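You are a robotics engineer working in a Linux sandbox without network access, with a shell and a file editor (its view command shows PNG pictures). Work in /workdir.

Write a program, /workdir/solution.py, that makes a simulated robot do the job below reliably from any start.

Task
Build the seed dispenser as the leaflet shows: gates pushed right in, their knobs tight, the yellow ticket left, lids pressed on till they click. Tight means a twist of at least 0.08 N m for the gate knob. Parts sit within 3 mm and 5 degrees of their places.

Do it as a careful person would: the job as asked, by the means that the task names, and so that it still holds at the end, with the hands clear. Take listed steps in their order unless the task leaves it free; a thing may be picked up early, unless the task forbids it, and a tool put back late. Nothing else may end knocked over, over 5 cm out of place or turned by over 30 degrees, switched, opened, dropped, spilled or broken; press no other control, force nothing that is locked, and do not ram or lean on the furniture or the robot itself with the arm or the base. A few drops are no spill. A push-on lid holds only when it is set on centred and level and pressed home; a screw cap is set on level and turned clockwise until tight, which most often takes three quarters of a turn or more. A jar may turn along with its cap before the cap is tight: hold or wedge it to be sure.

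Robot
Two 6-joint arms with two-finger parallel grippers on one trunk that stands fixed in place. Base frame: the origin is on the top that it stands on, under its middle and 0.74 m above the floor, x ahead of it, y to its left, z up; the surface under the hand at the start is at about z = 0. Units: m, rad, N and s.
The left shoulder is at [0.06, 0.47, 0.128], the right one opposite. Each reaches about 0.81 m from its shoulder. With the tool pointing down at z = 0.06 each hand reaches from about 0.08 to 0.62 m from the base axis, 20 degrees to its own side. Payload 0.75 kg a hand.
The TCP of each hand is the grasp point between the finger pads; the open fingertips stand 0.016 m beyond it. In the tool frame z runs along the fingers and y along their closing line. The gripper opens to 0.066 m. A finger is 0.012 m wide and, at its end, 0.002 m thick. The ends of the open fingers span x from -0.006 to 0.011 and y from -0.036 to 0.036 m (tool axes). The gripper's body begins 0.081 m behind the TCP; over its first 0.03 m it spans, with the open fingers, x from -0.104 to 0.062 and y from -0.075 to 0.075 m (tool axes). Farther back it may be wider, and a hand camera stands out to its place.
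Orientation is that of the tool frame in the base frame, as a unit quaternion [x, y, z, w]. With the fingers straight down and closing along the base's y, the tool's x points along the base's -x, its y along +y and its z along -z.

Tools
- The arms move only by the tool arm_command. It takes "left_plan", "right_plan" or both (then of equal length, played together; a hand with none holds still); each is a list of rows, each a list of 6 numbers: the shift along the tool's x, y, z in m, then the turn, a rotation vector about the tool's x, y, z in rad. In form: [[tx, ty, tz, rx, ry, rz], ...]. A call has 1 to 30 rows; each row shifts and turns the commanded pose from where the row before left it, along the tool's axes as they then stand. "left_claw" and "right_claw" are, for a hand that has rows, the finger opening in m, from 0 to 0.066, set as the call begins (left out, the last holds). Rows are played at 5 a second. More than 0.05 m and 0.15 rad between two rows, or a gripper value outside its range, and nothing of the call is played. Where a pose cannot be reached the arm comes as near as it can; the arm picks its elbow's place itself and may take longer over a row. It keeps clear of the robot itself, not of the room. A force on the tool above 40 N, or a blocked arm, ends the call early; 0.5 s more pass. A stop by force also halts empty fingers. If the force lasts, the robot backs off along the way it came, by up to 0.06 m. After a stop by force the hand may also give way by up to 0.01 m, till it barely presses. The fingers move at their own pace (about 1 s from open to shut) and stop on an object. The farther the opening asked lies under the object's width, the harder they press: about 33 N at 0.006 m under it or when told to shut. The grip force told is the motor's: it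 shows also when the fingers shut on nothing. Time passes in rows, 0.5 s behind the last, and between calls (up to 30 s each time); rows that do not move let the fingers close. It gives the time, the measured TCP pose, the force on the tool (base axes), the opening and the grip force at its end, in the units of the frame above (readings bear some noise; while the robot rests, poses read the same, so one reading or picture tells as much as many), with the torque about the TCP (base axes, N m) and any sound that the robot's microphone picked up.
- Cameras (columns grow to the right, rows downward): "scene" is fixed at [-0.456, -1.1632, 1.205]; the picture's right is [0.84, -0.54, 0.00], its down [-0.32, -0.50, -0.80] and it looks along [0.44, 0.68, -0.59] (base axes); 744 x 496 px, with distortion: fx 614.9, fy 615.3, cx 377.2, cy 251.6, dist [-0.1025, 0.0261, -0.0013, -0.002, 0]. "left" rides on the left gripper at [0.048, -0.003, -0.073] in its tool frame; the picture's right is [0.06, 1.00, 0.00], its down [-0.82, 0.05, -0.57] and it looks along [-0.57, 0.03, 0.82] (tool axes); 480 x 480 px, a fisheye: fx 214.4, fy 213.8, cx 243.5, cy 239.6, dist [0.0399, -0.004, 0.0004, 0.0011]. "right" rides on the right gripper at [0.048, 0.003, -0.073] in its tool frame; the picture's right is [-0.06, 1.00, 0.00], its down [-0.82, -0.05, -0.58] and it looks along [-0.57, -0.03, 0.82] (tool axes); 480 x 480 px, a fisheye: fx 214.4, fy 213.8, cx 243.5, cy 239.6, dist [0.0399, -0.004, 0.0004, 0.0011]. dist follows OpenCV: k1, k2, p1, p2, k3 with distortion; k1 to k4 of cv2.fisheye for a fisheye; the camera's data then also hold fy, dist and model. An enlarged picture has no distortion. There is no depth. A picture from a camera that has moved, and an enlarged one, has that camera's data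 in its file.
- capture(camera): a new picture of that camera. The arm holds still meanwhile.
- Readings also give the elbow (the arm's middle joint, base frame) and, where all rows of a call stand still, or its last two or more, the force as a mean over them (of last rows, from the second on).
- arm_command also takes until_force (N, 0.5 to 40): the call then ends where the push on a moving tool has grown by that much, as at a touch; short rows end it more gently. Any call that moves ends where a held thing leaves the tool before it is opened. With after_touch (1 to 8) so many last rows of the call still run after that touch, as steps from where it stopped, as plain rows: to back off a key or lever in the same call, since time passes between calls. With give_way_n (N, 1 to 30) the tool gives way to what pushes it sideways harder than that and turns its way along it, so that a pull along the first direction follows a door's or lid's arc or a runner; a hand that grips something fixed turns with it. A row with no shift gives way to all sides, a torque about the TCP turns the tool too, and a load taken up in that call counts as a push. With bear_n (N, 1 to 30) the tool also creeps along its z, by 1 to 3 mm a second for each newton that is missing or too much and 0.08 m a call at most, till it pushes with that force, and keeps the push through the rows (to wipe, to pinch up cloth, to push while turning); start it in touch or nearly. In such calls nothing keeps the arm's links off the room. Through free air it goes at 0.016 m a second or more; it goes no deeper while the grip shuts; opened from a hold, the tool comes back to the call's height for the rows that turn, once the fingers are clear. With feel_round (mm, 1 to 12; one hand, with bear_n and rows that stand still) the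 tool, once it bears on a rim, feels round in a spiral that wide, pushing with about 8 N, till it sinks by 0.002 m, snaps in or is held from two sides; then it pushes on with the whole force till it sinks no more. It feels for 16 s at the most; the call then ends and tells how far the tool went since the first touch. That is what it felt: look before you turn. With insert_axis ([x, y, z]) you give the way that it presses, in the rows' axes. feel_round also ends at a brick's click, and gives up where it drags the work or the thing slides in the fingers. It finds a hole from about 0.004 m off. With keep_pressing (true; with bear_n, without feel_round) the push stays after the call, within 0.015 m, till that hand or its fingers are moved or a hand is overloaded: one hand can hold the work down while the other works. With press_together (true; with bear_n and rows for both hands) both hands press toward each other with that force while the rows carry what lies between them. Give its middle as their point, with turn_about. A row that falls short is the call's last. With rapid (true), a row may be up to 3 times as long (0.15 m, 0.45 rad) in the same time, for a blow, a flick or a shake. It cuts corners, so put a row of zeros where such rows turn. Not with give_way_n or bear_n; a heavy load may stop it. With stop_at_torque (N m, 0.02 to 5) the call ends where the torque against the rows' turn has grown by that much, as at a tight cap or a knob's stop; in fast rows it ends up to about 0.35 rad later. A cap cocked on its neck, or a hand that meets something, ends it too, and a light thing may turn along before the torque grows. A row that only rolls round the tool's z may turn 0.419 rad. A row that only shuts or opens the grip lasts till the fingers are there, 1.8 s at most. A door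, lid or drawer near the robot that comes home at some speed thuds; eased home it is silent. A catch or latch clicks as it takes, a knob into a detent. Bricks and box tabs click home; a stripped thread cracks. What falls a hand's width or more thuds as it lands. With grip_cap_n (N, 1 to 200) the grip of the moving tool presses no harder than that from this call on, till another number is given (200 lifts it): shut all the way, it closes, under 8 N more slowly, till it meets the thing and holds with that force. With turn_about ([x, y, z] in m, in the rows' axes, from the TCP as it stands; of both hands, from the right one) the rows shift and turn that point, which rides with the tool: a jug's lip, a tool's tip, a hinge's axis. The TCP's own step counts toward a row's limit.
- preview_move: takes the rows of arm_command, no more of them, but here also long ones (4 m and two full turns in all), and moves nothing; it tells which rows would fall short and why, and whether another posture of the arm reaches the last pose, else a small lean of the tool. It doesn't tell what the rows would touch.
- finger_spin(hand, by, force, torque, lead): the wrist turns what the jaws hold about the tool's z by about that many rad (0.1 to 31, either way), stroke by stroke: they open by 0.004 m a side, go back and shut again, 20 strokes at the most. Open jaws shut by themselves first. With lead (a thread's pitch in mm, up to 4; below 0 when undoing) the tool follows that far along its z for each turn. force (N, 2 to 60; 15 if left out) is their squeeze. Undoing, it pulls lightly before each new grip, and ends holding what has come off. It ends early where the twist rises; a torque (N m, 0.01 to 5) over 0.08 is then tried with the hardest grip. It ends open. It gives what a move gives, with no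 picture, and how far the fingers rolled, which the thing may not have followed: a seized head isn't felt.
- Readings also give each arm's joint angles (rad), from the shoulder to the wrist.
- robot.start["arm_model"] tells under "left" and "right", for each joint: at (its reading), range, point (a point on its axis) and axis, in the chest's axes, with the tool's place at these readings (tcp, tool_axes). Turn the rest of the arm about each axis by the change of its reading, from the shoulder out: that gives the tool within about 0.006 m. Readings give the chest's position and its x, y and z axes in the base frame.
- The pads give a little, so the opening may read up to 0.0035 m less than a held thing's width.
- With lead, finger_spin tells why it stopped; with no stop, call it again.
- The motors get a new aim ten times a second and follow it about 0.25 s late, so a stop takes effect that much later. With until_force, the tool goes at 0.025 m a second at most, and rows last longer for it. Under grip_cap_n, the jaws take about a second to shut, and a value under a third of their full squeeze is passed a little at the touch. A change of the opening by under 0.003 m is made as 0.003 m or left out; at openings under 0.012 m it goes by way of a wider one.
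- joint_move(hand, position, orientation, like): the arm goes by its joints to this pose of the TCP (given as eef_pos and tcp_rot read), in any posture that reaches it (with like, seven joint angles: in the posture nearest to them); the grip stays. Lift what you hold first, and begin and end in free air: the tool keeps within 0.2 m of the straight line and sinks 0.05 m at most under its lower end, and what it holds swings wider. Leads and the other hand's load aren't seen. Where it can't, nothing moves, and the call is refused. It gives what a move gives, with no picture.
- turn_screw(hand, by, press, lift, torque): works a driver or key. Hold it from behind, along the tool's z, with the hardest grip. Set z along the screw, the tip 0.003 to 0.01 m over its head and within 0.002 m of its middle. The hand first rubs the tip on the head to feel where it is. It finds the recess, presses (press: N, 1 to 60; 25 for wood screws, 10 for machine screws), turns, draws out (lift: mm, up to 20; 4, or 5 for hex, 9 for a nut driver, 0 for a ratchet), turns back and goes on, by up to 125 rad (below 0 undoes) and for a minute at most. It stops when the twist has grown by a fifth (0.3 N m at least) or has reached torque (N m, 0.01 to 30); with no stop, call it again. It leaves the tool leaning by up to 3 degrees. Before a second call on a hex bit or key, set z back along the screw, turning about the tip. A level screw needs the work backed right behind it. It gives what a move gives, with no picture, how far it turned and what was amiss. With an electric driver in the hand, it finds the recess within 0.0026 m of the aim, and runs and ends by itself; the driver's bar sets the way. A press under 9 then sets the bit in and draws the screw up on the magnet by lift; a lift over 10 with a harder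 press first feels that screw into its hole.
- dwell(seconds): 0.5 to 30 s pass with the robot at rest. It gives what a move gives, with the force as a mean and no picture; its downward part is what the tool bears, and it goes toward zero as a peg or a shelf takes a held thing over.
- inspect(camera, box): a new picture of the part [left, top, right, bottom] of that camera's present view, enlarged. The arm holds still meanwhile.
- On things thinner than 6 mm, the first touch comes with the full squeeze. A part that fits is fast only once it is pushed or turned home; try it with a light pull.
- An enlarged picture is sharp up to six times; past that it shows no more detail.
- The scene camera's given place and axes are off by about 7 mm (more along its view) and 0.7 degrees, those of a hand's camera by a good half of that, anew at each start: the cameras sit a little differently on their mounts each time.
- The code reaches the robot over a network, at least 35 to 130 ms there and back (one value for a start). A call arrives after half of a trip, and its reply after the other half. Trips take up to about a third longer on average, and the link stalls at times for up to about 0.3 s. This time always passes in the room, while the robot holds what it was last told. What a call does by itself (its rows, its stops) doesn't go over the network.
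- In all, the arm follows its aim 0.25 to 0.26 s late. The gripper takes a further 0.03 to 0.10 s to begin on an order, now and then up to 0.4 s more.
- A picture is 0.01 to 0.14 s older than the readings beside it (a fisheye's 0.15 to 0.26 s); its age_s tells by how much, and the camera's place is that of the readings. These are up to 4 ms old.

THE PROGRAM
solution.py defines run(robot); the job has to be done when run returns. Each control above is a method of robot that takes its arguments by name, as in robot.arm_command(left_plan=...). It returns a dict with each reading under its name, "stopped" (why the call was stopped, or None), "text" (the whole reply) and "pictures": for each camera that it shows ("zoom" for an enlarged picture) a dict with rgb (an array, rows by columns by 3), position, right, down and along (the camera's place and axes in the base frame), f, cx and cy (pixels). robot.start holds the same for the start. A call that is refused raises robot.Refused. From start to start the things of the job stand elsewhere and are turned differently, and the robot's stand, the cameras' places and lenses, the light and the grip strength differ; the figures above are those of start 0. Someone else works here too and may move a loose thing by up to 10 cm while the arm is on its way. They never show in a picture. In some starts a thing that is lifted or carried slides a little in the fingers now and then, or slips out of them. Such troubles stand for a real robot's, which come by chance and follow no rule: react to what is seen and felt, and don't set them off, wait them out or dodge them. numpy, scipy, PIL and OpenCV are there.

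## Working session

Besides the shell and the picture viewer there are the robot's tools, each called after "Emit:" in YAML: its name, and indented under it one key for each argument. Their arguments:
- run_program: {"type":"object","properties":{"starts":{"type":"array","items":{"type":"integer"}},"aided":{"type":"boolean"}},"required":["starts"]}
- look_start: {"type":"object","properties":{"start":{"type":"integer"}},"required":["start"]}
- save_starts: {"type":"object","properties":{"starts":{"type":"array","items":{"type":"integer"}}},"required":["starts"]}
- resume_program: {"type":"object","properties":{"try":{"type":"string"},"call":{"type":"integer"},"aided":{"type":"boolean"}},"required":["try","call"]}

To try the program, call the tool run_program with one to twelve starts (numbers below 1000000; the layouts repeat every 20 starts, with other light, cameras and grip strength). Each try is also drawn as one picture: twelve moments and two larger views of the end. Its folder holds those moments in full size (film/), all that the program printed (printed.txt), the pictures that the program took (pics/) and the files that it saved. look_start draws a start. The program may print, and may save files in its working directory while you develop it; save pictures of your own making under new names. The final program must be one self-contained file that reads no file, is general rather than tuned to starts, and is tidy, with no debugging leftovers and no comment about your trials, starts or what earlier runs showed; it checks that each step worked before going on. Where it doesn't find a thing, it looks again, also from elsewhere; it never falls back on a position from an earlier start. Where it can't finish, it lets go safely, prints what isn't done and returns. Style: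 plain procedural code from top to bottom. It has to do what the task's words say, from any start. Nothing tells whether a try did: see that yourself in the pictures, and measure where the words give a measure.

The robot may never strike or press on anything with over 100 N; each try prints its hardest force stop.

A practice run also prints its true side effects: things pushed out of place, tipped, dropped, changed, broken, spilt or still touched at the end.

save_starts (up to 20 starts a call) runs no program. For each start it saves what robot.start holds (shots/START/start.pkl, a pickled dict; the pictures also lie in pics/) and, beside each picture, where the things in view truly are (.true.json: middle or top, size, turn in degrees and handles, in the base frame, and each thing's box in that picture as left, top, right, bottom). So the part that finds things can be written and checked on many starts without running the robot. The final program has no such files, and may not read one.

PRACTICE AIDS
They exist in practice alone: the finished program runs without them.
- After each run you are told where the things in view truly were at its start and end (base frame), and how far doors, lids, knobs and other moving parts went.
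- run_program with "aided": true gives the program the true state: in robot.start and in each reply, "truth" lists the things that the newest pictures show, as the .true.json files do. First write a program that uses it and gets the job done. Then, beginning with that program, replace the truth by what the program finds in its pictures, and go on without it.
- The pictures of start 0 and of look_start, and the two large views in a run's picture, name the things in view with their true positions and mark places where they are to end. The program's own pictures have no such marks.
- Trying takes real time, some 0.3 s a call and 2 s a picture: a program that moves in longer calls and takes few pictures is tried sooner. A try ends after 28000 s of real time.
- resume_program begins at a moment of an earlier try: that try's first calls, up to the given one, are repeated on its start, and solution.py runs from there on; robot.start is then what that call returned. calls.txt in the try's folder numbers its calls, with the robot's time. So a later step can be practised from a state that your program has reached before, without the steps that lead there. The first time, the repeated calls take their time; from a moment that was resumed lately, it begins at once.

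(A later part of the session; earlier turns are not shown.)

```bash
cd /workdir && cat src/f_move.py src/g_look.py
```

```text
# ---------------------------------------------------------------- moving

# How far a joint's command goes before the joint turns back.
FRICTION = np.array([0.08, 0, 0.15, 0.15, 0.15, 0.15]) * DEG
# How far a joint hangs below its command for each N m that it bears, by what it last did.
SAG_LIFTING, SAG_RESTING, SAG_LOWERING = 0.25 * DEG, 0.12 * DEG, 0.05 * DEG
PARKED = {"left": pointing(0.27, 0.42, 0.26), "right": pointing(0.25, -0.36, 0.26)}


def note(reply):
    state.reply = reply
    state.clicked = state.clicked or any(sound in reply["text"] for sound in ("click", "snap"))
    for hand in HANDS:
        state.q[hand] = read_joints(reply, hand)
    refresh()
    return reply


def joints_to(hand, T):
    """The joint readings at which the tool is truly at T, or None if it is out of reach."""
    wanted = T
    for attempt in range(3):
        q = joints_for(hand, wanted)
        if q is None:
            return None
        wanted = wanted @ inv(true_tool(hand, q)) @ T
    return joints_for(hand, wanted)


def reach_for(hand, T):
    q = joints_to(hand, T)
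    if q is None:
        raise Trouble("the %s arm can't reach where it has to" % hand)
    return q


def span(hand, a, b):
    """How far the tool's far ends move between two sets of joint angles."""
    d = untwist(inv(tool_at(hand, a)) @ tool_at(hand, b))
    return max(np.linalg.norm(d[:3]), 0.25 * np.linalg.norm(d[3:]), 0.25 * np.abs(b - a).max())


def subdivide(hand, path, step):
    points = [path[0]]
    for end in path[1:]:
        start = points[-1]
        middle = (start + end) / 2
        count = int(np.ceil((span(hand, start, middle) + span(hand, middle, end)) / step - 1e-6))
        points += [start + (end - start) * (k + 1) / count for k in range(count)]
    return points


def lose_aim(hand):
    """After a stop, or a move that the robot made by itself, its command is known only roughly."""
    state.aim[hand] = state.q[hand]
    state.unsure.add(hand)


def regain_aim(hand):
    if hand in state.unsure:
        state.unsure.remove(hand)
        T, state.aim[hand] = tool_at(hand, state.q[hand]), state.q[hand]
        note(state.robot.joint_move(hand=hand, position=T[:3, 3].tolist(),
                                    orientation=Rotation.from_matrix(T[:3, :3]).as_quat().tolist()))


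def send(hand, path, step=0.025, rest=0, claw=None):
    """Commands the arm along joint angles, at most step a row, and then rests for some rows."""
    poses = [tool_at(hand, q) for q in subdivide(hand, [state.aim[hand]] + list(path), step)]
    rows = [untwist(inv(a) @ b).tolist() for a, b in zip(poses, poses[1:])] + [[0.0] * 6] * max(rest, 2 - len(poses))
    for first in range(0, len(rows), 30):
        order = {hand + "_plan": rows[first:first + 30]}
        if claw is not None:
            order[hand + "_claw"] = float(np.clip(claw, 0, 0.066))
        if note(state.robot.arm_command(**order))["stopped"]:
            lose_aim(hand)
            raise Trouble("the %s arm was stopped: %s" % (hand, state.reply["stopped"]))
    state.aim[hand] = path[-1]


def set_claw(hand, opening):
    send(hand, [state.aim[hand]], rest=2, claw=opening)
    for attempt in range(4):
        before = opening_of(hand)
        send(hand, [state.aim[hand]])
        if abs(opening_of(hand) - before) < 0.0004:
            break


def slack(hand, change):
    """What a change of the joints needs on top to get over their friction."""
    way = np.sign(change) * (np.abs(change) > np.array([0.02, 0.1, 0.02, 0.02, 0.02, 0.02]) * DEG)
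    extra = np.where(way != state.way[hand], way * FRICTION, 0)
    state.way[hand] = np.where(way != 0, way, state.way[hand])
    sag, load = (state.q[hand] - state.aim[hand])[1], weight_on_joints(hand, state.q[hand])[1]
    if way[1] > 0:
        extra[1] = max(0, sag - SAG_LOWERING * load)
    if way[1] < 0:
        extra[1] = min(0, sag - 0.95 * SAG_LIFTING * load)
    return extra


def nudge(hand, T, point=(0, 0, 0)):
    """Moves the command by as much as a point of the tool is off its place at the true pose T."""
    here = where(hand)
    skewed = untwist(inv(here) @ T)[3:]
    U = here @ twist(np.r_[0, 0, 0, 0.7 * skewed * max(0, 1 - 0.25 * DEG / (np.linalg.norm(skewed) + 1e-9))])
    U[:3, 3] += carry(T, point) - carry(U, point)
    change = reach_for(hand, U) - reach_for(hand, here)
    send(hand, [state.aim[hand] + change + slack(hand, change)], 0.01)


def steer(hand, T, point=(0, 0, 0), within=1.0, tries=5):
    """Brings a point of the tool to within so many mm of its place at the pose T."""
    for attempt in range(tries):
        if np.abs(carry(T, point) - carry(where(hand), point)).max() < within * MM:
            break
        nudge(hand, T, point)


def glide(hand, T, step=0.012, rest=0):
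    """A straight move to the true pose T."""
    start = where(hand)
    change = untwist(inv(start) @ T)
    count = max(1, int(np.ceil(max(np.linalg.norm(change[:3]), 0.25 * np.linalg.norm(change[3:])) / step)))
    path = [reach_for(hand, start @ twist(change * k / count)) for k in range(count + 1)]
    offset = state.aim[hand] - path[0] + slack(hand, path[-1] - path[0])
    send(hand, [q + offset for q in path[1:]], 0.03, rest)


def relax(hand):
    """Takes the push off the arm, so that it doesn't spring when the fingers open."""
    sag = SAG_RESTING * weight_on_joints(hand, state.q[hand]) * [0, 1, 1, 0, 0, 0]
    send(hand, [state.q[hand] + state.droop[hand] - sag], 0.006)


def raised(T, height):
    return pose(0, 0, height) @ T


def backed(T, distance):
    return T @ pose(0, 0, -distance)


# ---------------------------------------------------------------- keeping clear

def as_obstacles(bodies):
    """Bodies with the bounds that make a quick first test."""
    return {"bodies": [(model, inv(T)) for model, T in bodies],
            "low": np.array([carry(T, corners_of(model)).min(0) for model, T in bodies]),
            "high": np.array([carry(T, corners_of(model)).max(0) for model, T in bodies])}


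def obstacles_for(hand, but=(), other_arm=True, extra=()):
    """All that a hand must not meet."""
    bodies = thing_bodies(list(but) + held_in(hand)) + state.furniture + state.unknown + list(extra)
    return as_obstacles(bodies + (arm_bodies(other_hand(hand)) if other_arm else []))


def some_points(model):
    return model["points"][::max(1, len(model["points"]) // 200)]


def gap_to(model, points, enough):
    points = points[((points > model["low"] - enough) & (points < model["high"] + enough)).all(1)]
    return (model["planes"][:, :, :3] @ points.T + model["planes"][:, :, 3:]).max(1).min() if len(points) else enough


def clearance(bodies, obstacles, enough=0.02, floor=True):
    """The least gap between some bodies and the obstacles or the table, told up to enough."""
    least = enough
    for model, T in bodies:
        points = carry(T, some_points(model))
        least = min(least, points[:, 2].min() if floor else least)
        near = (obstacles["low"] < points.max(0) + enough).all(1) & (obstacles["high"] > points.min(0) - enough).all(1)
        for k in np.flatnonzero(near):
            other, back = obstacles["bodies"][k]
            least = min(least, gap_to(other, carry(back, points), enough),
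                        gap_to(model, carry(inv(back @ T), some_points(other)), enough))
    return least


def arm_clearance(hand, q, obstacles, opening=None):
    T = true_tool(hand, q)
    bodies = hand_bodies(T, opening_of(hand) if opening is None else opening) + link_bodies(hand, q)
    return clearance(bodies + [(MODELS[kind_of(name)], T @ state.value[name]) for name in held_in(hand)], obstacles, 0.03)


def lifted(q, angle):
    """The same posture with the upper arm drawn back, which raises the hand and brings it in."""
    return (q + np.array([0, -1, 0.25, 0, 0.5, 0]) * angle).clip(LOWEST, HIGHEST)


def straightened(path, free):
    """A path without its needless corners, and without its start."""
    if len(path) < 2:
        return []
    farthest = next((k for k in range(len(path) - 1, 1, -1) if free(path[0], path[k])), 1)
    return [path[farthest]] + straightened(path[farthest:], free)


def wander(start, goal, free):
    """A way between two postures, found by growing a random tree from each, or None."""
    dice, trees = np.random.default_rng(0), ([[start]], [[goal]])
    for count in range(500):
        grown, other = trees[count % 2], trees[1 - count % 2]
        target = lifted(dice.normal((start + goal) / 2, 0.5), 0.3).clip(LOWEST + [0, 0, 0.2, 0, 2.2, 0], HIGHEST)
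        way = min(grown, key=lambda w: np.linalg.norm(w[-1] - target))
        q = way[-1] + (target - way[-1]) * min(1, dice.uniform(0.1, 0.5) / np.linalg.norm(target - way[-1]))
        if free(way[-1], q):
            grown.append(way + [q])
            back = min(other, key=lambda w: np.linalg.norm(w[-1] - q))
            if free(q, back[-1]):
                whole = (grown[-1] + back[::-1])[::-1 if count % 2 else 1]
                return straightened(whole, free)
    return None


def find_path(hand, goal):
    """Joint angles by which the arm gets to the goal in free air, or None."""
    start, obstacles = state.q[hand], obstacles_for(hand)
    ends = [(true_tool(hand, q)[:3, 3], arm_clearance(hand, q, obstacles)) for q in (start, goal)]

    def free(a, b):
        for q in subdivide(hand, [a, b], 0.015)[1:]:
            at = true_tool(hand, q)[:3, 3]
            needed = min([0.024] + [0.7 * gap + 0.12 * np.linalg.norm(at - end) - 0.001 for end, gap in ends])
            if arm_clearance(hand, q, obstacles) < needed:
                return False
        return True

    def ways_out(q):
        ways = []
        for back, up in ((0, 0), (0.06, 0), (0.13, 0), (0, 0.07), (0, 0.14)):
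            first = joints_for(hand, raised(backed(tool_at(hand, q), back), up)) if back or up else q
            if first is not None and free(q, first):
                for angle in (0, 0.1, 0.2, 0.35, 0.5, 0.7, 0.9):
                    if not free(first, lifted(first, angle)):
                        break
                    ways.append((3 * (back + up) + angle, [first, lifted(first, angle)]))
        return ways

    if free(start, goal):
        return [goal]
    pairs = [(a + b, out, home) for (a, out), (b, home) in product(ways_out(start), ways_out(goal))]
    for _, out, home in sorted(pairs, key=lambda pair: pair[0])[:150]:
        if free(out[-1], home[-1]):
            return out + home[::-1] + [goal]
    return wander(start, goal, free)


def travel(hand, T, claw=None, rest=2):
    """Takes the tool through free air to the true pose T."""
    regain_aim(hand)
    goal = reach_for(hand, T)
    path = find_path(hand, goal)
    if path is None and not state.parked[other_hand(hand)]:
        park(other_hand(hand))
        path = find_path(hand, goal)
    if path is None:
        raise Trouble("the %s arm has no free way" % hand)
    state.parked[hand] = False
    path = subdivide(hand, [state.q[hand]] + path, 0.028)
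    last = path[max(0, len(path) - 2)]
    path = path[:-1] + [last + (goal - last) * share for share in (0.6, 0.9, 1)]
    send(hand, [q - np.where(q < before, SAG_LIFTING, SAG_LOWERING) * weight_on_joints(hand, q) * [0, 1, 1, 0, 0, 0]
                for before, q in zip(path, path[1:])], 0.04, rest, claw)
    state.way[hand] = np.sign(goal - last)
    state.droop[hand] = (goal - state.q[hand]) * [0, 0, 0, 1, 1, 1]
    if rest and span(hand, goal, state.q[hand]) > 0.03:
        raise Trouble("the %s arm is held up" % hand)


def park(hand):
    if not state.parked[hand]:
        state.parked[hand] = True
        travel(hand, PARKED[hand], rest=0)
        state.parked[hand] = True


# ---------------------------------------------------------------- looking

GOOD_MATCH = 0.35
SLIPPING = spread((4, 0.2, 4), (1, 6, 1))


def convinces(found):
    """Whether enough of a model's edges were found; of a large model a smaller share will do."""
    return found["count"] >= 20 and found["match"] > min(GOOD_MATCH, 0.22 + 3 / np.sqrt(found["count"]))


def fisheye_pixels(hand, rays):
    lens = state.lens[hand]
    K = np.array([[lens["f"], 0, lens["cx"]], [0, lens["fy"], lens["cy"]], [0, 0, 1]])
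    return cv2.fisheye.distortPoints(np.array([rays], float), K, np.array(lens["dist"], float))[0]


def photograph(hand, points, margin=0.06):
    """An enlarged picture that shows these points."""
    let_drift()
    X = carry(inv(where(hand + " camera")), points)
    rays = (X[:, :2] / X[:, 2:].clip(0.02)).clip(-1.9, 1.9)
    middle = (rays.min(0) + rays.max(0)) / 2
    half = np.maximum((rays.max(0) - rays.min(0)) / 2 + margin, 0.12)
    a, b, c, d = fisheye_pixels(hand, middle + half * [(-1, -1), (1, -1), (-1, 1), (1, 1)])
    window = np.clip([max(a[0], c[0]), max(a[1], b[1]), min(b[0], d[0]), min(c[1], d[1])], [0, 0, 20, 20], [460, 460, 480, 480])
    window[2:] = np.maximum(window[2:], window[:2] + 20)
    view = prepare(state.robot.inspect(camera=hand, box=[int(round(v)) for v in window])["pictures"]["zoom"])
    view["hand"] = hand
    return view


def outline_of(names):
    return np.vstack([carry(where(name), corners_of(MODELS[kind_of(name)])) for name in names])


def in_the_way(eye, model, T, bodies):
    """Those of the bodies that may hide some of a model from the eye."""
    target = carry(T, middle_of(model)) - eye
    distance = np.linalg.norm(target)
    kept = []
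    for other, U in bodies:
        centre = carry(U, middle_of(other)) - eye
        along = np.clip(centre @ target / distance ** 2, 0, 1)
        if np.linalg.norm(centre - along * target) < radius_of(other) + along * radius_of(model):
            kept.append((other, U))
    return kept


def blockers_for(view, model, T, but):
    hand = view["hand"]
    bodies = thing_bodies(but) + arm_bodies(hand)[:2] + arm_bodies(other_hand(hand))
    return in_the_way(where(hand + " camera")[:3, 3], model, T, bodies)


def body_of(names):
    """One model of several things, in the frame of the first."""
    if len(names) == 1:
        return MODELS[kind_of(names[0])]
    back = inv(where(names[0]))
    return merge([(MODELS[kind_of(name)], back @ where(name)) for name in names])


def placed(view):
    return dict(view, eye=where(view["hand"] + " camera"))


def fit_in(view, model, T, cov, blockers, start=None):
    """A fit to one picture, with what the picture alone tells. With a start, it looks no farther than that."""
    if start is None:
        found = fit([placed(view)], model, T, cov, blockers)
    else:
        found = polish([placed(view)], model, start, T, np.linalg.cholesky(cov), blockers)
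    information = np.linalg.inv(found["cov"]) - np.linalg.inv(cov)
    return dict(found, information=information, slope=np.linalg.solve(cov, untwist(inv(T) @ found["pose"])))


def accept(view, name, found, floor, centre):
    """Updates the beliefs by a fit, which is trusted to no better than the covariance floor about a point of the model."""
    change = untwist(inv(where(name)) @ found["pose"])
    about = adjoint(pose(*centre))
    soften = np.linalg.inv(np.eye(6) + found["information"] @ (about @ floor @ about.T + np.diag(0.05 * change) ** 2))
    absorb(relative(name, view["hand"] + " camera")[0], soften @ found["information"],
           soften @ (found["information"] @ change + found["slope"]))


def overlaps(model, T, but):
    """Whether a model at T would stand where a known thing stands."""
    standing = [name for name in state.things if name not in but and state.parent[name] is None]
    points = carry(T, (middle_of(model) + some_points(model) * 3) / 4)
    for other, U in state.furniture + [(MODELS[kind_of(name)], where(name)) for name in standing]:
        local = carry(inv(U), points)
        if ((local > other["low"] - [0, 0, 0.1]) & (local < other["high"] + [0, 0, 0.1])).all(1).mean() > 0.1:
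            return True
    return False


def without_known(view, but):
    """The same picture, in which the edges of the known things no longer count."""
    mask = np.ones(view["tone"].shape[:2], np.float32)
    for name in state.things:
        if name not in but:
            model, T = MODELS[kind_of(name)], where(name)
            for u, v in gather([placed(view)], model, T, blockers_for(view, model, T, list(but) + [name]))[0]["uv"]:
                cv2.circle(mask, (round(u), round(v)), 3, 0.2, -1)
    return dict(view, unexplained=mask)


def guesses(view, model, around, reach, turns, cov, but, most=6):
    """Fits of a model that is shifted along the table and turned on it from a pose, the best first.
    Unless the known things' edges are masked, places where these stand are left out."""
    eye = where(view["hand"] + " camera")
    fits = []
    likely = sweep(dict(view, eye=eye), model, around, reach, turns, step=min(0.004, max(0.002, radius_of(model) / 14)))
    for T in islice((T for T in likely if "unexplained" in view or not overlaps(model, T, but)), most):
        found = fit_in(view, model, T, cov, blockers_for(view, model, T, but))
        facing = (~hidden(model["points"], carry(inv(T), eye[:3, 3]), model["opaque"])).sum()
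        fits.append(dict(found, merit=found["match"] * min(1, found["count"] / max(1, 0.6 * facing))))
    return sorted(fits, key=lambda found: -found["merit"])


def sense(view, names, floor=spread(0.2, 0.2)):
    """Fits things, taken as one body, near where they are believed to be. Tells whether they are there."""
    model, T = body_of(names), where(names[0])
    cov = 1.5 * relative(names[0], view["hand"] + " camera")[1] + spread(0.3, 0.2)
    doubt = np.sqrt(np.trace(T[:2, :3] @ cov[:3, :3] @ T[:2, :3].T))
    if doubt > 0.012 and state.parent[names[0]] is None:
        limit = in_own_axes(T, spread((4, 4, 1000), (90, 90, 3)), middle_of(model))
        narrowed = np.linalg.inv(np.linalg.inv(cov) + np.linalg.inv(limit))
        found = (guesses(view, model, T, min(0.08, 2.5 * doubt), 8, narrowed, names) + [{"count": 0}])[0]
    else:
        found = fit_in(view, model, T, cov, blockers_for(view, model, T, names))
    if convinces(found):
        accept(view, names[0], found, floor, middle_of(model))
    return convinces(found)


def about_pinch(name, cov):
    """A covariance about the pinch point, in the tool's axes, told in the axes of the held part."""
    A = adjoint(inv(PINCH @ state.value[name]))
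    return A @ cov @ A.T


def leeway_of(name):
    """How far a part may have shifted unnoticed: a covariance, and poses into which it may have swung."""
    if state.parent[name] not in HANDS:
        return spread((0.1, 0.1, 4), 0.1) if kind_of(name) == "pane" else spread(3.5, 3), []
    pinch = where(state.parent[name]) @ inv(PINCH)
    return about_pinch(name, SLIPPING), [pinch @ pose(pitch=angle) @ inv(pinch) @ where(name) for angle in (-45, -30, -15, 15, 30, 45)]


def sense_together(views, name):
    """Fits a part to the pictures of both hands at once, which leaves less room for a false fit. If it suits
    them clearly better somewhere within its leeway, it has shifted. Tells whether it was seen."""
    def doubt(view):
        return 1.5 * relative(name, view["hand"] + " camera")[1] + spread(0.3, 0.2)

    def best_near(T, cov):
        T = fit([placed(view) for view in views], model, T, cov, blockers)["pose"]
        fits = [fit_in(view, model, T, spread(0.6, 0.4), blockers, T) for view in views]
        return {"pose": T, "match": sum(f["match"] * f["count"] for f in fits) / max(20, sum(f["count"] for f in fits))}

    model, cov, seen = MODELS[kind_of(name)], min(map(doubt, views), key=np.trace), False
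    blockers = [body for view in views for body in blockers_for(view, model, where(name), [name])]
    leeway, swings = leeway_of(name)
    best, shifted = best_near(where(name), cov), best_near(where(name), cov + leeway)
    if max(best["match"], shifted["match"]) < GOOD_MATCH + 0.05:
        shifted = max([shifted] + [best_near(T, cov + leeway) for T in swings], key=lambda found: found["match"])
    if shifted["match"] > max(GOOD_MATCH, 1.1 * best["match"] + 0.02):
        believe(name, state.parent[name], inv(where(state.parent[name])) @ shifted["pose"], cov + leeway / 9)
        best = shifted
    for view in views if best["match"] > 0.8 * GOOD_MATCH else ():
        found = fit_in(view, model, where(name), doubt(view), blockers, best["pose"])
        if convinces(found):
            accept(view, name, found, spread(0.2, 0.25), middle_of(model))
            seen = True
    return seen


def calibrate_fingers(hand):
    """Finds where the camera truly sits on the hand, by the fingers that it sees."""
    for opening in (0.066, 0.03):
        set_claw(hand, opening)
        model, name = finger_creases(opening_of(hand)), hand + " fingers"
        view = photograph(hand, carry(where(name), model["points"]))
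        for attempt in range(2):
            cov = relative(name, hand + " camera")[1] + spread(0.3, 0.2)
            found = fit_in(view, model, where(name), cov, ())
            if found["match"] > GOOD_MATCH:
                accept(view, name, found, spread(0.15, 0.15), (0, 0, 0))
    set_claw(hand, 0.066)


def viewpoints(hand, target, distance, tilt):
    """Reachable tool poses from which the hand's camera looks at a point past the fingers, the handiest first."""
    obstacles, found = obstacles_for(hand), []
    ahead = np.degrees(np.arctan2(*(target - SHOULDER[hand])[1::-1]))
    for lean in (0, 15, 30, 45, 60, 75):
        for aside in (0, -25, 25, -50, 50, -75, 75):
            T = pointing(*target, ahead + aside, lean) @ pose(-0.045, 0, 0.073 - distance)
            q = joints_to(hand, T)
            if q is not None and q[2] > 0.6 and arm_clearance(hand, q, obstacles) > 0.025:
                found.append((abs(lean - tilt) + 0.3 * abs(aside), T))
    return [T for _, T in sorted(found, key=lambda f: f[0])]
```

```bash
cd /workdir && cat src/h_find.py src/i_plan.py
```

```text
# ---------------------------------------------------------------- finding the parts

# Where the search for each kind begins, counted from the foot (x, y, yaw), and how far it is likely turned from that.
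SEARCH = {"pan": (-0.02, 0.2, 95, 45), "bracket": (-0.22, 0.16, 0, 45), "grid": (0.18, 0.15, 0, 45),
          "block": (0.06, 0.32, 0, 45), "gate": (-0.18, 0, 0, 45), "spout": (-0.05, -0.22, 0, 40),
          "hopper": (0.06, -0.22, 0, 35), "rack": (0.02, -0.36, 0, 40), "lid": (-0.2, -0.15, 0, 45),
          "knob": (-0.2, -0.25, 0, 15)}
# The share of its edges that a part has to show to count as found. Plain shapes fit false places more easily.
LIKENESS = {"foot": 0.44, "block": 0.5, "panel": 0.5, "pan": 0.55, "grid": 0.38, "bracket": 0.41, "spout": 0.44, "gate": 0.5,
            "knob": 0.46, "hopper": 0.38, "rack": 0.35, "pane": 0.5, "ticket": 0.55, "lid": 0.52}
ON_TABLE, ANYHOW, FALLEN = spread((30, 30, 0.2), (0.1, 0.1, 15)), spread(20, 15), spread((4, 4, 6), (6, 6, 4))


def level(T):
    return pose(T[0, 3], T[1, 3], 0, yaw_of(T))


def with_contents(name):
    return [other for other in state.things if other == name] + \
           [other for other in state.things if other != name and carried_by(other, name)]


def anchor(view, but=(), most=3):
    """Corrects the arm's errors by the known things that fill most of a picture."""
    back, shown = inv(where(view["hand"] + " camera")), []
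    for name in state.things:
        if state.parent[name] is None and name not in but:
            model = MODELS[kind_of(name)]
            X = carry(back @ where(name), model["points"])
            uv = project(view, X)
            inside = (X[:, 2] > 0.02) & (uv > 0).all(1) & (uv < 480).all(1)
            if inside.mean() > 0.6:
                shown.append((inside.mean() * radius_of(model), name))
    for _, name in sorted(shown, reverse=True)[:most]:
        sense(view, with_contents(name), spread(0.4, 0.3))


def nearer_hand(point):
    return "left" if point[1] > 0.02 else "right"


def look_over(centre, reach, height, attempt=0, hand=None, farthest=0.36):
    """A picture of a square of the table."""
    hand = hand or nearer_hand(centre)
    target = np.array([centre[0], centre[1], 0.3 * height])
    poses = viewpoints(hand, target, min(farthest, 2.2 * reach + 0.7 * height), 10 + 25 * (attempt % 2))
    if not poses:
        park(other_hand(hand))
        poses = viewpoints(hand, target, 0.3, 30)
    if not poses:
        return None
    travel(hand, poses[min(2 * attempt, len(poses) - 1)], claw=None if held_in(hand) else 0.066)
    return photograph(hand, np.array(slab(centre[0], centre[1], 2 * reach, 2 * reach, 0, 0.3 * height)), 0.0)


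def enter(name, T):
    """Adds a thing that stands on the table, and what it holds, to the known things."""
    believe(name, None, level(T), ON_TABLE)
    state.things.append(name)
    for inner, U in CONTENTS.get(name, ()):
        believe(inner, name, U, spread((0.5, 0.5, 0.3), (1.2, 1.2, 0.5)))
        state.things.append(inner)


def search(names, around, turns, attempt=0):
    """Looks for things of one kind near a pose, and tells which of them it didn't find."""
    kind, names, reach = kind_of(names[0]), list(names), 0.12
    model = merge([(MODELS[kind], np.eye(4))] + [(MODELS[kind_of(inner)], U) for inner, U in CONTENTS.get(kind, ())])
    view = look_over(around[:3, 3], reach + 0.5 * radius_of(MODELS[kind]), model["high"][2], attempt)
    if view is None:
        return names
    anchor(view)
    believe("probe", None, around, spread(0.01, 0.01))
    doubt = np.sqrt(np.diag(relative("probe", view["hand"] + " camera")[1]))
    cov = spread((3, 3, 0.7 + doubt[2] / MM), (0.3 + doubt[3] / DEG, 0.3 + doubt[4] / DEG, 3))
    for found in guesses(view, model, around, reach, turns, cov, ()):
        if not names or found["match"] < LIKENESS[kind] - 0.1 or overlaps(model, found["pose"], ()):
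            continue
        close = photograph(view["hand"], carry(found["pose"], corners_of(model)))
        again = fit_in(close, model, found["pose"], cov, blockers_for(close, model, found["pose"], ()))
        if again["match"] > LIKENESS[kind] and again["count"] > 40:
            name = names.pop(0)
            enter(name, again["pose"])
            accept(close, name, again, spread(0.4, 0.3), middle_of(model))
    return names


def outward_from(around):
    """A pose, twice, and then poses all over the table, the nearest first."""
    shifts = sorted(product(np.arange(-4, 5) * 0.13, np.arange(-7, 8) * 0.13), key=np.linalg.norm)
    poses = [pose(*shift) @ around for shift in shifts[1:]]
    return [around, around] + [T for T in poses if 0.02 < T[0, 3] < 0.72 and abs(T[1, 3] - 0.08) < 0.55]


def find(names, around, turns):
    """Searches outward from a pose until these things of one kind are found."""
    for attempt, T in enumerate(outward_from(around)):
        if names:
            names = search(names, T, turns if attempt == 0 else min(90, 2 * turns), attempt if attempt < 2 else 0)
    if names:
        raise Trouble("can't find the " + kind_of(names[0]))


def stray_fits(name, around, reach, attempt):
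    """Takes a picture near a pose and fits a thing to it in each way that it may lie, also on other things."""
    kind, group = kind_of(name), with_contents(name)
    model, hand = body_of(group), nearer_hand(around[:3, 3])
    hand = other_hand(hand) if held_in(hand) and abs(around[1, 3]) < 0.2 else hand
    park(other_hand(hand))
    view = look_over(around[:3, 3], reach + 0.8 * radius_of(model), 2 * radius_of(model), attempt, hand, 0.27)
    if view is None:
        return None, []
    anchor(view, group, 6)
    view = without_known(view, group)
    fits = []
    for rest, height in product(resting_poses(kind), (0, 0.02)):
        T = raised(around, height) @ rest
        fits += guesses(view, model, T, reach, 180 if kind in TOPPLED else 90, in_own_axes(T, FALLEN, middle_of(model)), group, 3)
    fits = [found for found in fits if -0.01 < carry(found["pose"], model["points"])[:, 2].min() and found["count"] > 40]
    return view, sorted(fits, key=lambda found: -found["merit"])


def find_again(name):
    """Searches outward for a thing that has fallen or been moved, and makes sure of it from close by."""
    kind, middle, tried = kind_of(name), middle_of(body_of(with_contents(name))), []
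    before = where(name)
    for attempt, around in enumerate(outward_from(level(before @ pose(*middle)))):
        for guess in stray_fits(name, around, 0.12, attempt if attempt < 2 else 0)[1][:5]:
            at = carry(guess["pose"], middle)
            if guess["merit"] > 0.6 * LIKENESS[kind] and all(np.linalg.norm(at - other) > 0.03 for other in tried):
                tried.append(at)
                believe(name, None, guess["pose"], ANYHOW)
                view, fits = stray_fits(name, pose(*at[:2], 0, yaw_of(around)), 0.025, attempt % 2)
                if fits and fits[0]["merit"] > LIKENESS[kind] - 0.04:
                    T = fits[0]["pose"]
                    flat = T[2, 2] > np.cos(4 * DEG) and abs(T[2, 3]) < 0.004
                    believe(name, None, level(T) if flat else T, ON_TABLE if flat else ANYHOW)
                    return accept(view, name, fits[0], spread(0.5, 0.5), middle)
        tried = tried if attempt else []
    believe(name, None, before, ANYHOW)
    raise Trouble("can't find the " + kind)


def find_leaflet():
    """The leaflet's stand behind the parts, which the arms have to keep clear of."""
    around = pose(*where("foot")[:2, 3]) @ pose(0.16, -0.2)
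    for T in viewpoints("right", carry(around, (0.06, 0, 0.1)), 0.4, 50)[:12:3]:
        travel("right", T)
        view = photograph("right", carry(around, corners_of(LEAFLET_STAND)))
        for found in guesses(view, LEAFLET_STAND, around, 0.1, 20, spread((4, 4, 3), (0.5, 1, 2)), ())[:1]:
            if convinces(found):
                return state.furniture.append((LEAFLET_STAND, found["pose"]))
    raise Trouble("can't find the leaflet")


def sort_tickets():
    """Tells the tickets apart by their colour: the yellow one goes to the left."""
    def yellowness(name):
        face = np.array([(0, y, z) for y in range(-16, 17, 4) for z in (30, 35, 40)]) * MM
        pixels = project(view, carry(inv(where(view["hand"] + " camera")) @ where(name), face))
        columns, rows = np.rint(pixels).astype(int).clip(0, 479).T
        return np.median(view["tone"][rows, columns] @ [1, 0, -1])

    view = look_over(where("rack")[:3, 3], 0.08, 0.06, 1)
    if view is None or not sense(view, with_contents("rack")):
        raise Trouble("the tickets don't show", "rack")
    state.tickets = dict(zip((-1, 1), sorted(("ticket 1", "ticket 2"), key=yellowness)))


def survey():
    """Calibrates both hands and finds every part."""
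    state.unknown = [(build_model([box(100, 750, -380, 380, 0, 125), box(270, 750, 380, 620, 0, 125),
                                   box(600, 900, -400, 200, 0, 260)], spacing=500), np.eye(4))]
    for hand in HANDS:
        park(hand)
        calibrate_fingers(hand)
    if "foot" not in state.things:
        find(["foot"], pose(0.4, 0.12), 15)
    for kind, (x, y, yaw, turns) in SEARCH.items():
        if kind == "spout" and len(state.furniture) < 2:
            park("left")
            view = look_over(where("foot")[:3, 3] - [0.05, 0, 0], 0.17, 0.03, hand="right")
            if view is not None:
                anchor(view)
            find_leaflet()
        names = [kind + " 1", kind + " 2"] if kind in ("gate", "spout", "hopper", "lid", "knob") else [kind]
        find([name for name in names if name not in state.things], pose(*where("foot")[:2, 3]) @ pose(x, y, 0, yaw), turns)
    state.unknown = []
    sort_tickets()


# ---------------------------------------------------------------- the leaflet, and how to hold each part

# The steps in their order: the kind of part and its side (1 left, -1 right, 0 middle).
LEAFLET = [("panel", -1), ("panel", 1), ("pan", 0), ("grid", 0), ("bracket", 0)] + \
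          [(kind, side) for kind in ("spout", "gate", "knob", "hopper", "pane", "ticket", "lid") for side in (-1, 1)]

# For each kind: what takes it, its place in that (mm), how deep it goes in (mm) and how hard it is pressed home (N).
SEATS = {"panel": ("foot", (0, 84, 12), 24, 9), "pan": ("foot", (0, 0, 12), 5, 2), "grid": ("pan", (0, 0, 4), 14, 2),
         "bracket": ("foot", (0, 0, 99), 25, 10), "spout": ("bracket", (0, 45, -6), 36, 7),
         "gate": ("spout", (-27, 0, 39.8), 60, 4.5), "knob": ("gate", (-36, 0, 17.8), 9.2, 3),
         "hopper": ("spout", (0, 0, 49), 15, 8), "pane": ("hopper", (-22, 0, 43.5), 63.5, 0),
         "ticket": ("hopper", (-42.6, 0, 92), 12, 2), "lid": ("hopper", (0, 0, 108.5), 6.5, 25)}

APPROACHES = {"pan": 135, "grid": 135, "lid": 35}

# The steps by which a tip enters a mouth: how far before it, and how much too high (mm).
# The gate comes in high and is then laid on the shelf in front of its slot.
STRAIGHT_IN = [(6, 0), (4, 0), (2, 0), (0, 0), (-2, 0), (-4, 0)]
ENTRIES = {"gate": [(5, 3), (1, 3), (-3, 3), (-5, 1.5), (-6, 0), (-7, -0.7), (-10, -0.5), (-13, -0.3), (-16, 0)],
           "knob": [(6, 0), (4, 0), (2, 0), (0, 0), (-1.2, 0), (-3.5, 0)]}

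# Where the pads may pinch each kind (x, y, z in mm), the hand's yaw there, the width held and the opening before.
GRIPS = {"panel": [(0, 0, 98, 0, 12, 30)],
         "pan": [(-48.9, 0, 12.5, -90, 2.2, 18), (48.9, 0, 12.5, -90, 2.2, 18)],
         "grid": [(0, 0, 8, 0, 46.4, 58), (-18, 0, 8, 0, 46.4, 58)],
         "bracket": [(0, 0, 23, 0, 52.6, 66)],
         "spout": [(0, 0, 59, 0, 49, 66), (0, 0, 59, -90, 49, 66)],
         "gate": [(-36, 0, 11, 0, 15.7, 30)],
         "knob": [(-4, 0, 11, 0, 25, 42)],
         "hopper": [(0, 0, 103, 0, 58, 66), (36.5, 0, 105, -90, 3, 20), (8, -27.5, 105, 0, 3, 20), (8, 27.5, 105, 0, 3, 20)],
         "pane": [(0, 2, 57, -90, 3, 13)],
         "ticket": [(0, 4, 38, -90, 3, 16)],
         "lid": [(0, 0, 17, 0, 6.9, 24)]}
# More places for the pads, on parts that have toppled.
SPARE_GRIPS = {"spout": [(0, 0, 42.5, 0, 56, 66), (0, 0, 18, 0, 36, 54), (0, 0, 18, -90, 36, 54)],
               "hopper": [(12, 0, 75, 0, 58, 66), (0, 0, 8, 0, 40, 58), (0, 0, 8, -90, 40, 58)],
               "knob": [(0, 0, 9.5, 0, 25, 42)]}
# The flat parts are passed from hand to hand, and the giver holds them low on one side.
GIVING_GRIPS = {"pane": [(0, -19, 38, 90, 3, 16)], "ticket": [(0, -16, 22, 90, 3, 16)]}
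SAME_WHEN_TURNED = {"panel": 180, "pan": 180, "grid": 180, "pane": 180, "lid": 180, "knob": 30}


def seat_for(kind, side):
    holder, (x, y, z), depth, force = SEATS[kind]
    return SimpleNamespace(kind=kind, side=side, holder=state.mounted.get((holder, side)) or state.mounted[holder, 0],
                           pose=pose(x * MM, side * y * MM, z * MM), depth=depth * MM, force=force,
                           drop=0.0175 if kind == "pane" else 0.0, approach=APPROACHES.get(kind, depth + 20) * MM,
                           steps=np.array(ENTRIES.get(kind, STRAIGHT_IN)) * MM, out=np.array([-1, 0, 0] if kind == "gate" else [0, 0, 1]))


def short_of(seat, distance):
    """A part's pose when it still has that far to go into its seat."""
    return where(seat.holder) @ pose(*seat.out * distance) @ seat.pose


def tool_for(name, seat, distance):
    return short_of(seat, distance) @ inv(state.value[name])


def offset_from(name, seat):
    """How far a part is from its seat: the distance still to go, the shift aside, and the turn."""
    d = untwist(inv(short_of(seat, 0)) @ where(name))
    return d[:3] @ seat.out, d[:3] - (d[:3] @ seat.out) * seat.out, d[3:]


def has_entered(name, seat):
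    to_go, aside, _ = offset_from(name, seat)
    return -0.01 < to_go < seat.depth + seat.steps[-2, 0] - 0.0002 and np.linalg.norm(aside) < 0.006


def is_fast(name, seat):
    """Whether a part may have caught in its seat, so that it mustn't be pulled at."""
    return has_entered(name, seat) and (seat.kind == "knob" or state.clicked)


def is_near(name, seat):
    to_go, aside, _ = offset_from(name, seat)
    return -0.01 < to_go < seat.approach - 0.005 and np.linalg.norm(aside) < 0.02


def grips_at(places, tilts, flips=(0, 180)):
    """Ways to hold a part, each with the tool's pose in the part's frame."""
    return [SimpleNamespace(tool=pointing(x * MM, y * MM, (z + 2.2 * np.sin(2 * abs(tilt) * DEG)) * MM, yaw + flip, tilt) @ PINCH,
                            width=width * MM, opening=opening * MM, tilt=tilt, cost=rank / 4)
            for rank, (x, y, z, yaw, width, opening) in enumerate(places) for flip in flips for tilt in tilts]


@cache
def all_grips(kind):
    """The ways to hold a kind of part from any side, in which only the pads touch it."""
    part = as_obstacles([(MODELS[kind], np.eye(4))])
    return [grip for grip in grips_at(GRIPS[kind] + SPARE_GRIPS.get(kind, []), range(-180, 180, 10))
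            if all(clearance(hand_bodies(grip.tool, opening), part, 0.002, False) > 0 for opening in (grip.opening, grip.width + 0.002))]


def turns_of(kind):
    return [pose(yaw=yaw) for yaw in range(0, 360, SAME_WHEN_TURNED.get(kind, 360))]


def awkward(q):
    """How near postures come to a stretched arm, a straight wrist or a joint's end."""
    return 12 * (1.0 - q[..., 2]).clip(0) ** 2 + 6 * (0.7 - q[..., 4]).clip(0) ** 2 + 20 * (q[..., 4] - 1.9).clip(0) ** 2 \
        + 0.1 * q[..., 5] ** 2 + 6 * (np.abs(q[..., 5]) - 2.4).clip(0) ** 2


def strain(hand, poses, opening, obstacles, margin=0.007):
    """How hard it is for the empty hand to work at some tool poses; infinite where it can't."""
    worst = 0.0
    for T in poses:
        q = joints_to(hand, T)
        if q is None:
            return np.inf
        bodies = hand_bodies(T, opening)
        fingers, rest = clearance(bodies[:2], obstacles), clearance(bodies[2:] + link_bodies(hand, q), obstacles)
        if fingers < min(0.001, margin) or rest < margin:
            return np.inf
        worst = max(worst, awkward(q) + 100 * (0.02 - rest) + 300 * max(0, 0.004 - fingers))
    return worst


def strain_at(hand, T, grip, obstacles):
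    """The strain of taking or leaving a part that lies at T."""
    tool = T @ grip.tool
    poses = [tool, backed(tool, 0.06), raised(tool, 0.04), backed(tool, 0.025)]
    return leaning(tool) + (strain(hand, poses, grip.opening, obstacles) if leaning(tool) < np.inf else 0)


def strain_in(seat, tool, opening, obstacles, margin):
    """The strain of putting a part into its seat with the tool at this pose in the part's frame."""
    poses = [short_of(seat, distance) @ tool for distance in (seat.drop, seat.depth, seat.approach)]
    return strain("left", poses + [backed(poses[0], 0.04)], opening, obstacles, margin)


def mounting_grips(kind, seat, but):
    """The grips with which the left hand can put a part into its seat, each with its cost."""
    obstacles = obstacles_for("left", but, other_arm=False)
    grips = grips_at(GRIPS[kind], (0,), (0,)) if kind == "knob" else grips_at(GRIPS[kind], range(0, 51, 10))
    costs = [(grip.cost + (grip.tilt / 32) ** 2 + strain_in(seat, grip.tool, grip.opening, obstacles, 0.002), grip) for grip in grips]
    return [(cost, grip) for cost, grip in costs if cost < np.inf]


def can_mount(name, seat):
    """Whether a part can still go into its seat as it now lies in the left hand."""
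    return kind_of(name) in GIVING_GRIPS or \
        strain_in(seat, inv(state.value[name]), state.grip["left"].opening, obstacles_for("left", other_arm=False), -0.002) < np.inf


def grip_in_seat(name, seat):
    """The grip with which the left hand can take hold again of a part that it has left at its seat, or None."""
    obstacles = obstacles_for("left", [name], other_arm=False)
    costs = [(cost + strain("left", [backed(where(name) @ grip.tool, d) for d in (0, 0.06)], grip.opening, obstacles, -0.001), grip)
             for cost, grip in mounting_grips(kind_of(name), seat, [name])]
    return min([(np.inf, None)] + costs, key=lambda c: c[0])[1]


def staging_places(name, obstacles):
    """Poses on the table, between the arms, in which a part might be set down, each with its cost."""
    rests, spots = resting_poses(kind_of(name)), []
    middle = np.array([0.27, 0.03]) if where(name)[1, 3] < 0.2 else np.array([0.3, 0.3])
    for spot in sorted(product(np.arange(0.12, 0.52, 0.02), np.arange(-0.2, 0.5, 0.02)), key=lambda s: np.linalg.norm(s - middle)):
        if len(spots) < 18 and all(np.hypot(*np.subtract(spot, other)) > 0.05 for other in spots):
            if clearance([(MODELS[kind_of(name)], pose(*spot) @ rests[0])], obstacles, floor=False) > 0.015:
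                spots.append(spot)
    return [(3 * np.linalg.norm(spot - middle) + (0 if stands(rest) else 3), pose(*spot, 0, yaw) @ rest)
            for spot in spots for rest in rests for yaw in range(0, 360, 30)
            if not (stands(rest) and kind_of(name) in GIVING_GRIPS)]


def leaning(tools):
    """The cost of working with the tool off the vertical, the more so with its motor underneath."""
    lean = np.degrees(np.arccos(-tools[..., 2, 2].clip(-1, 1)))
    return np.where(lean < 72, (lean / 40) ** 2 + tools[..., 2, 0].clip(0), np.inf)


def shortest_way(cost, finish, stay):
    """The cheapest chain of holds and places, where cost[hold, place] is that of taking or leaving the part there,
    finish that of ending in a hold and stay that of using a place. It starts at place 0, or else in hold 0."""
    onward = finish
    for moves in range(3):
        from_place = (cost + onward[:, None]).min(0)
        onward = np.minimum(finish, (cost + (from_place + stay)).min(1))
    from_place = (cost + onward[:, None]).min(0)
    chain = [((cost[:, 0] + onward).argmin(), 0)] if from_place[0] < np.inf else []
    hold = chain[0][0] if chain else 0
    while onward[hold] < finish[hold]:
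        place = (cost[hold] + from_place + stay).argmin()
        chain.append((hold, place))
        hold = (cost[:, place] + onward).argmin()
        chain.append((hold, place))
    return chain, sum(cost[link] for link in chain) + sum(stay[place] for _, place in chain if place) / 2 + finish[hold]


def plan_moves(name, goals, per_move):
    """Plans how to get a part into one of the holds that will do (cost, hand, grip), setting it down and taking it
    anew where needed. Tells the first step. Steps are judged by reach alone until they turn up in the best plan."""
    kind, carrier = kind_of(name), state.parent[name]
    obstacles = obstacles_for("left", [name], other_arm=False)
    present = SimpleNamespace(tool=inv(state.value[name]), opening=state.grip[carrier].opening, cost=0) if carrier in HANDS else None
    holds = [(np.inf, carrier, present)] + goals + [(np.inf, hand, grip) for hand in HANDS for grip in all_grips(kind)]
    stay, places = map(np.array, zip((np.inf, where(name)), *staging_places(name, obstacles)))
    cost = np.full((len(holds), len(places)), np.inf, np.float32)
    for row, (_, hand, grip) in zip(cost, holds):
        for turned in turns_of(kind) if grip else ():
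            tools = places @ (turned @ grip.tool)
            row[:] = np.fmin(row, awkward(postures(hand, tools)) + leaning(tools) + grip.cost + 0.8)
    cost[:, 0] = np.inf if present else cost[:, 0]
    finish, chosen = np.array([final for final, _, _ in holds], np.float32), {}
    for attempt in range(2500):
        chain, total = shortest_way(cost, finish, (stay + per_move).astype(np.float32))
        if total == np.inf:
            break
        if all(link in chosen for link in chain):
            return SimpleNamespace(cost=total, name=name, hand=holds[chain[0][0]][1], grip=holds[chain[0][0]][2],
                                   pose=chosen[chain[0]], last=len(chain) == 1)
        for hold, place in set(chain) - set(chosen):
            _, hand, grip = holds[hold]
            cost[hold, place], chosen[hold, place] = min(
                ((strain_at(hand, places[place] @ turned, grip, obstacles) + grip.cost, places[place] @ turned)
                 for turned in turns_of(kind)), key=lambda option: option[0])
            if place and clearance([(MODELS[kind], places[place])], obstacles, floor=False) < 0.012:
                stay[place] = np.inf
    return SimpleNamespace(cost=np.inf)


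def best_meeting(name, mounting):
    """Where the right hand should hold out a flat part, and the grip with which the left hand takes it there."""
    best, giving = (np.inf,), state.grip["right"]
    room = obstacles_for("right", other_arm=False)
    for x, y, z, roll in product((0.27, 0.22), (0.0, -0.06), (0.18, 0.24), (0, -15, 15)):
        T = pose(x, y, z, roll=roll)
        tool = T @ inv(state.value[name])
        cost = strain("right", [tool, backed(tool, 0.05)], giving.opening, room)
        if cost < best[0]:
            obstacles = obstacles_for("left", [name], other_arm=False, extra=hand_bodies(tool, giving.opening))
            for more, grip in mounting:
                total = cost + more + strain("left", [backed(T @ grip.tool, d) for d in (0, 0.06)], grip.opening, obstacles)
                best = min(best, (total, tool, grip), key=lambda b: b[0])
    return best
```

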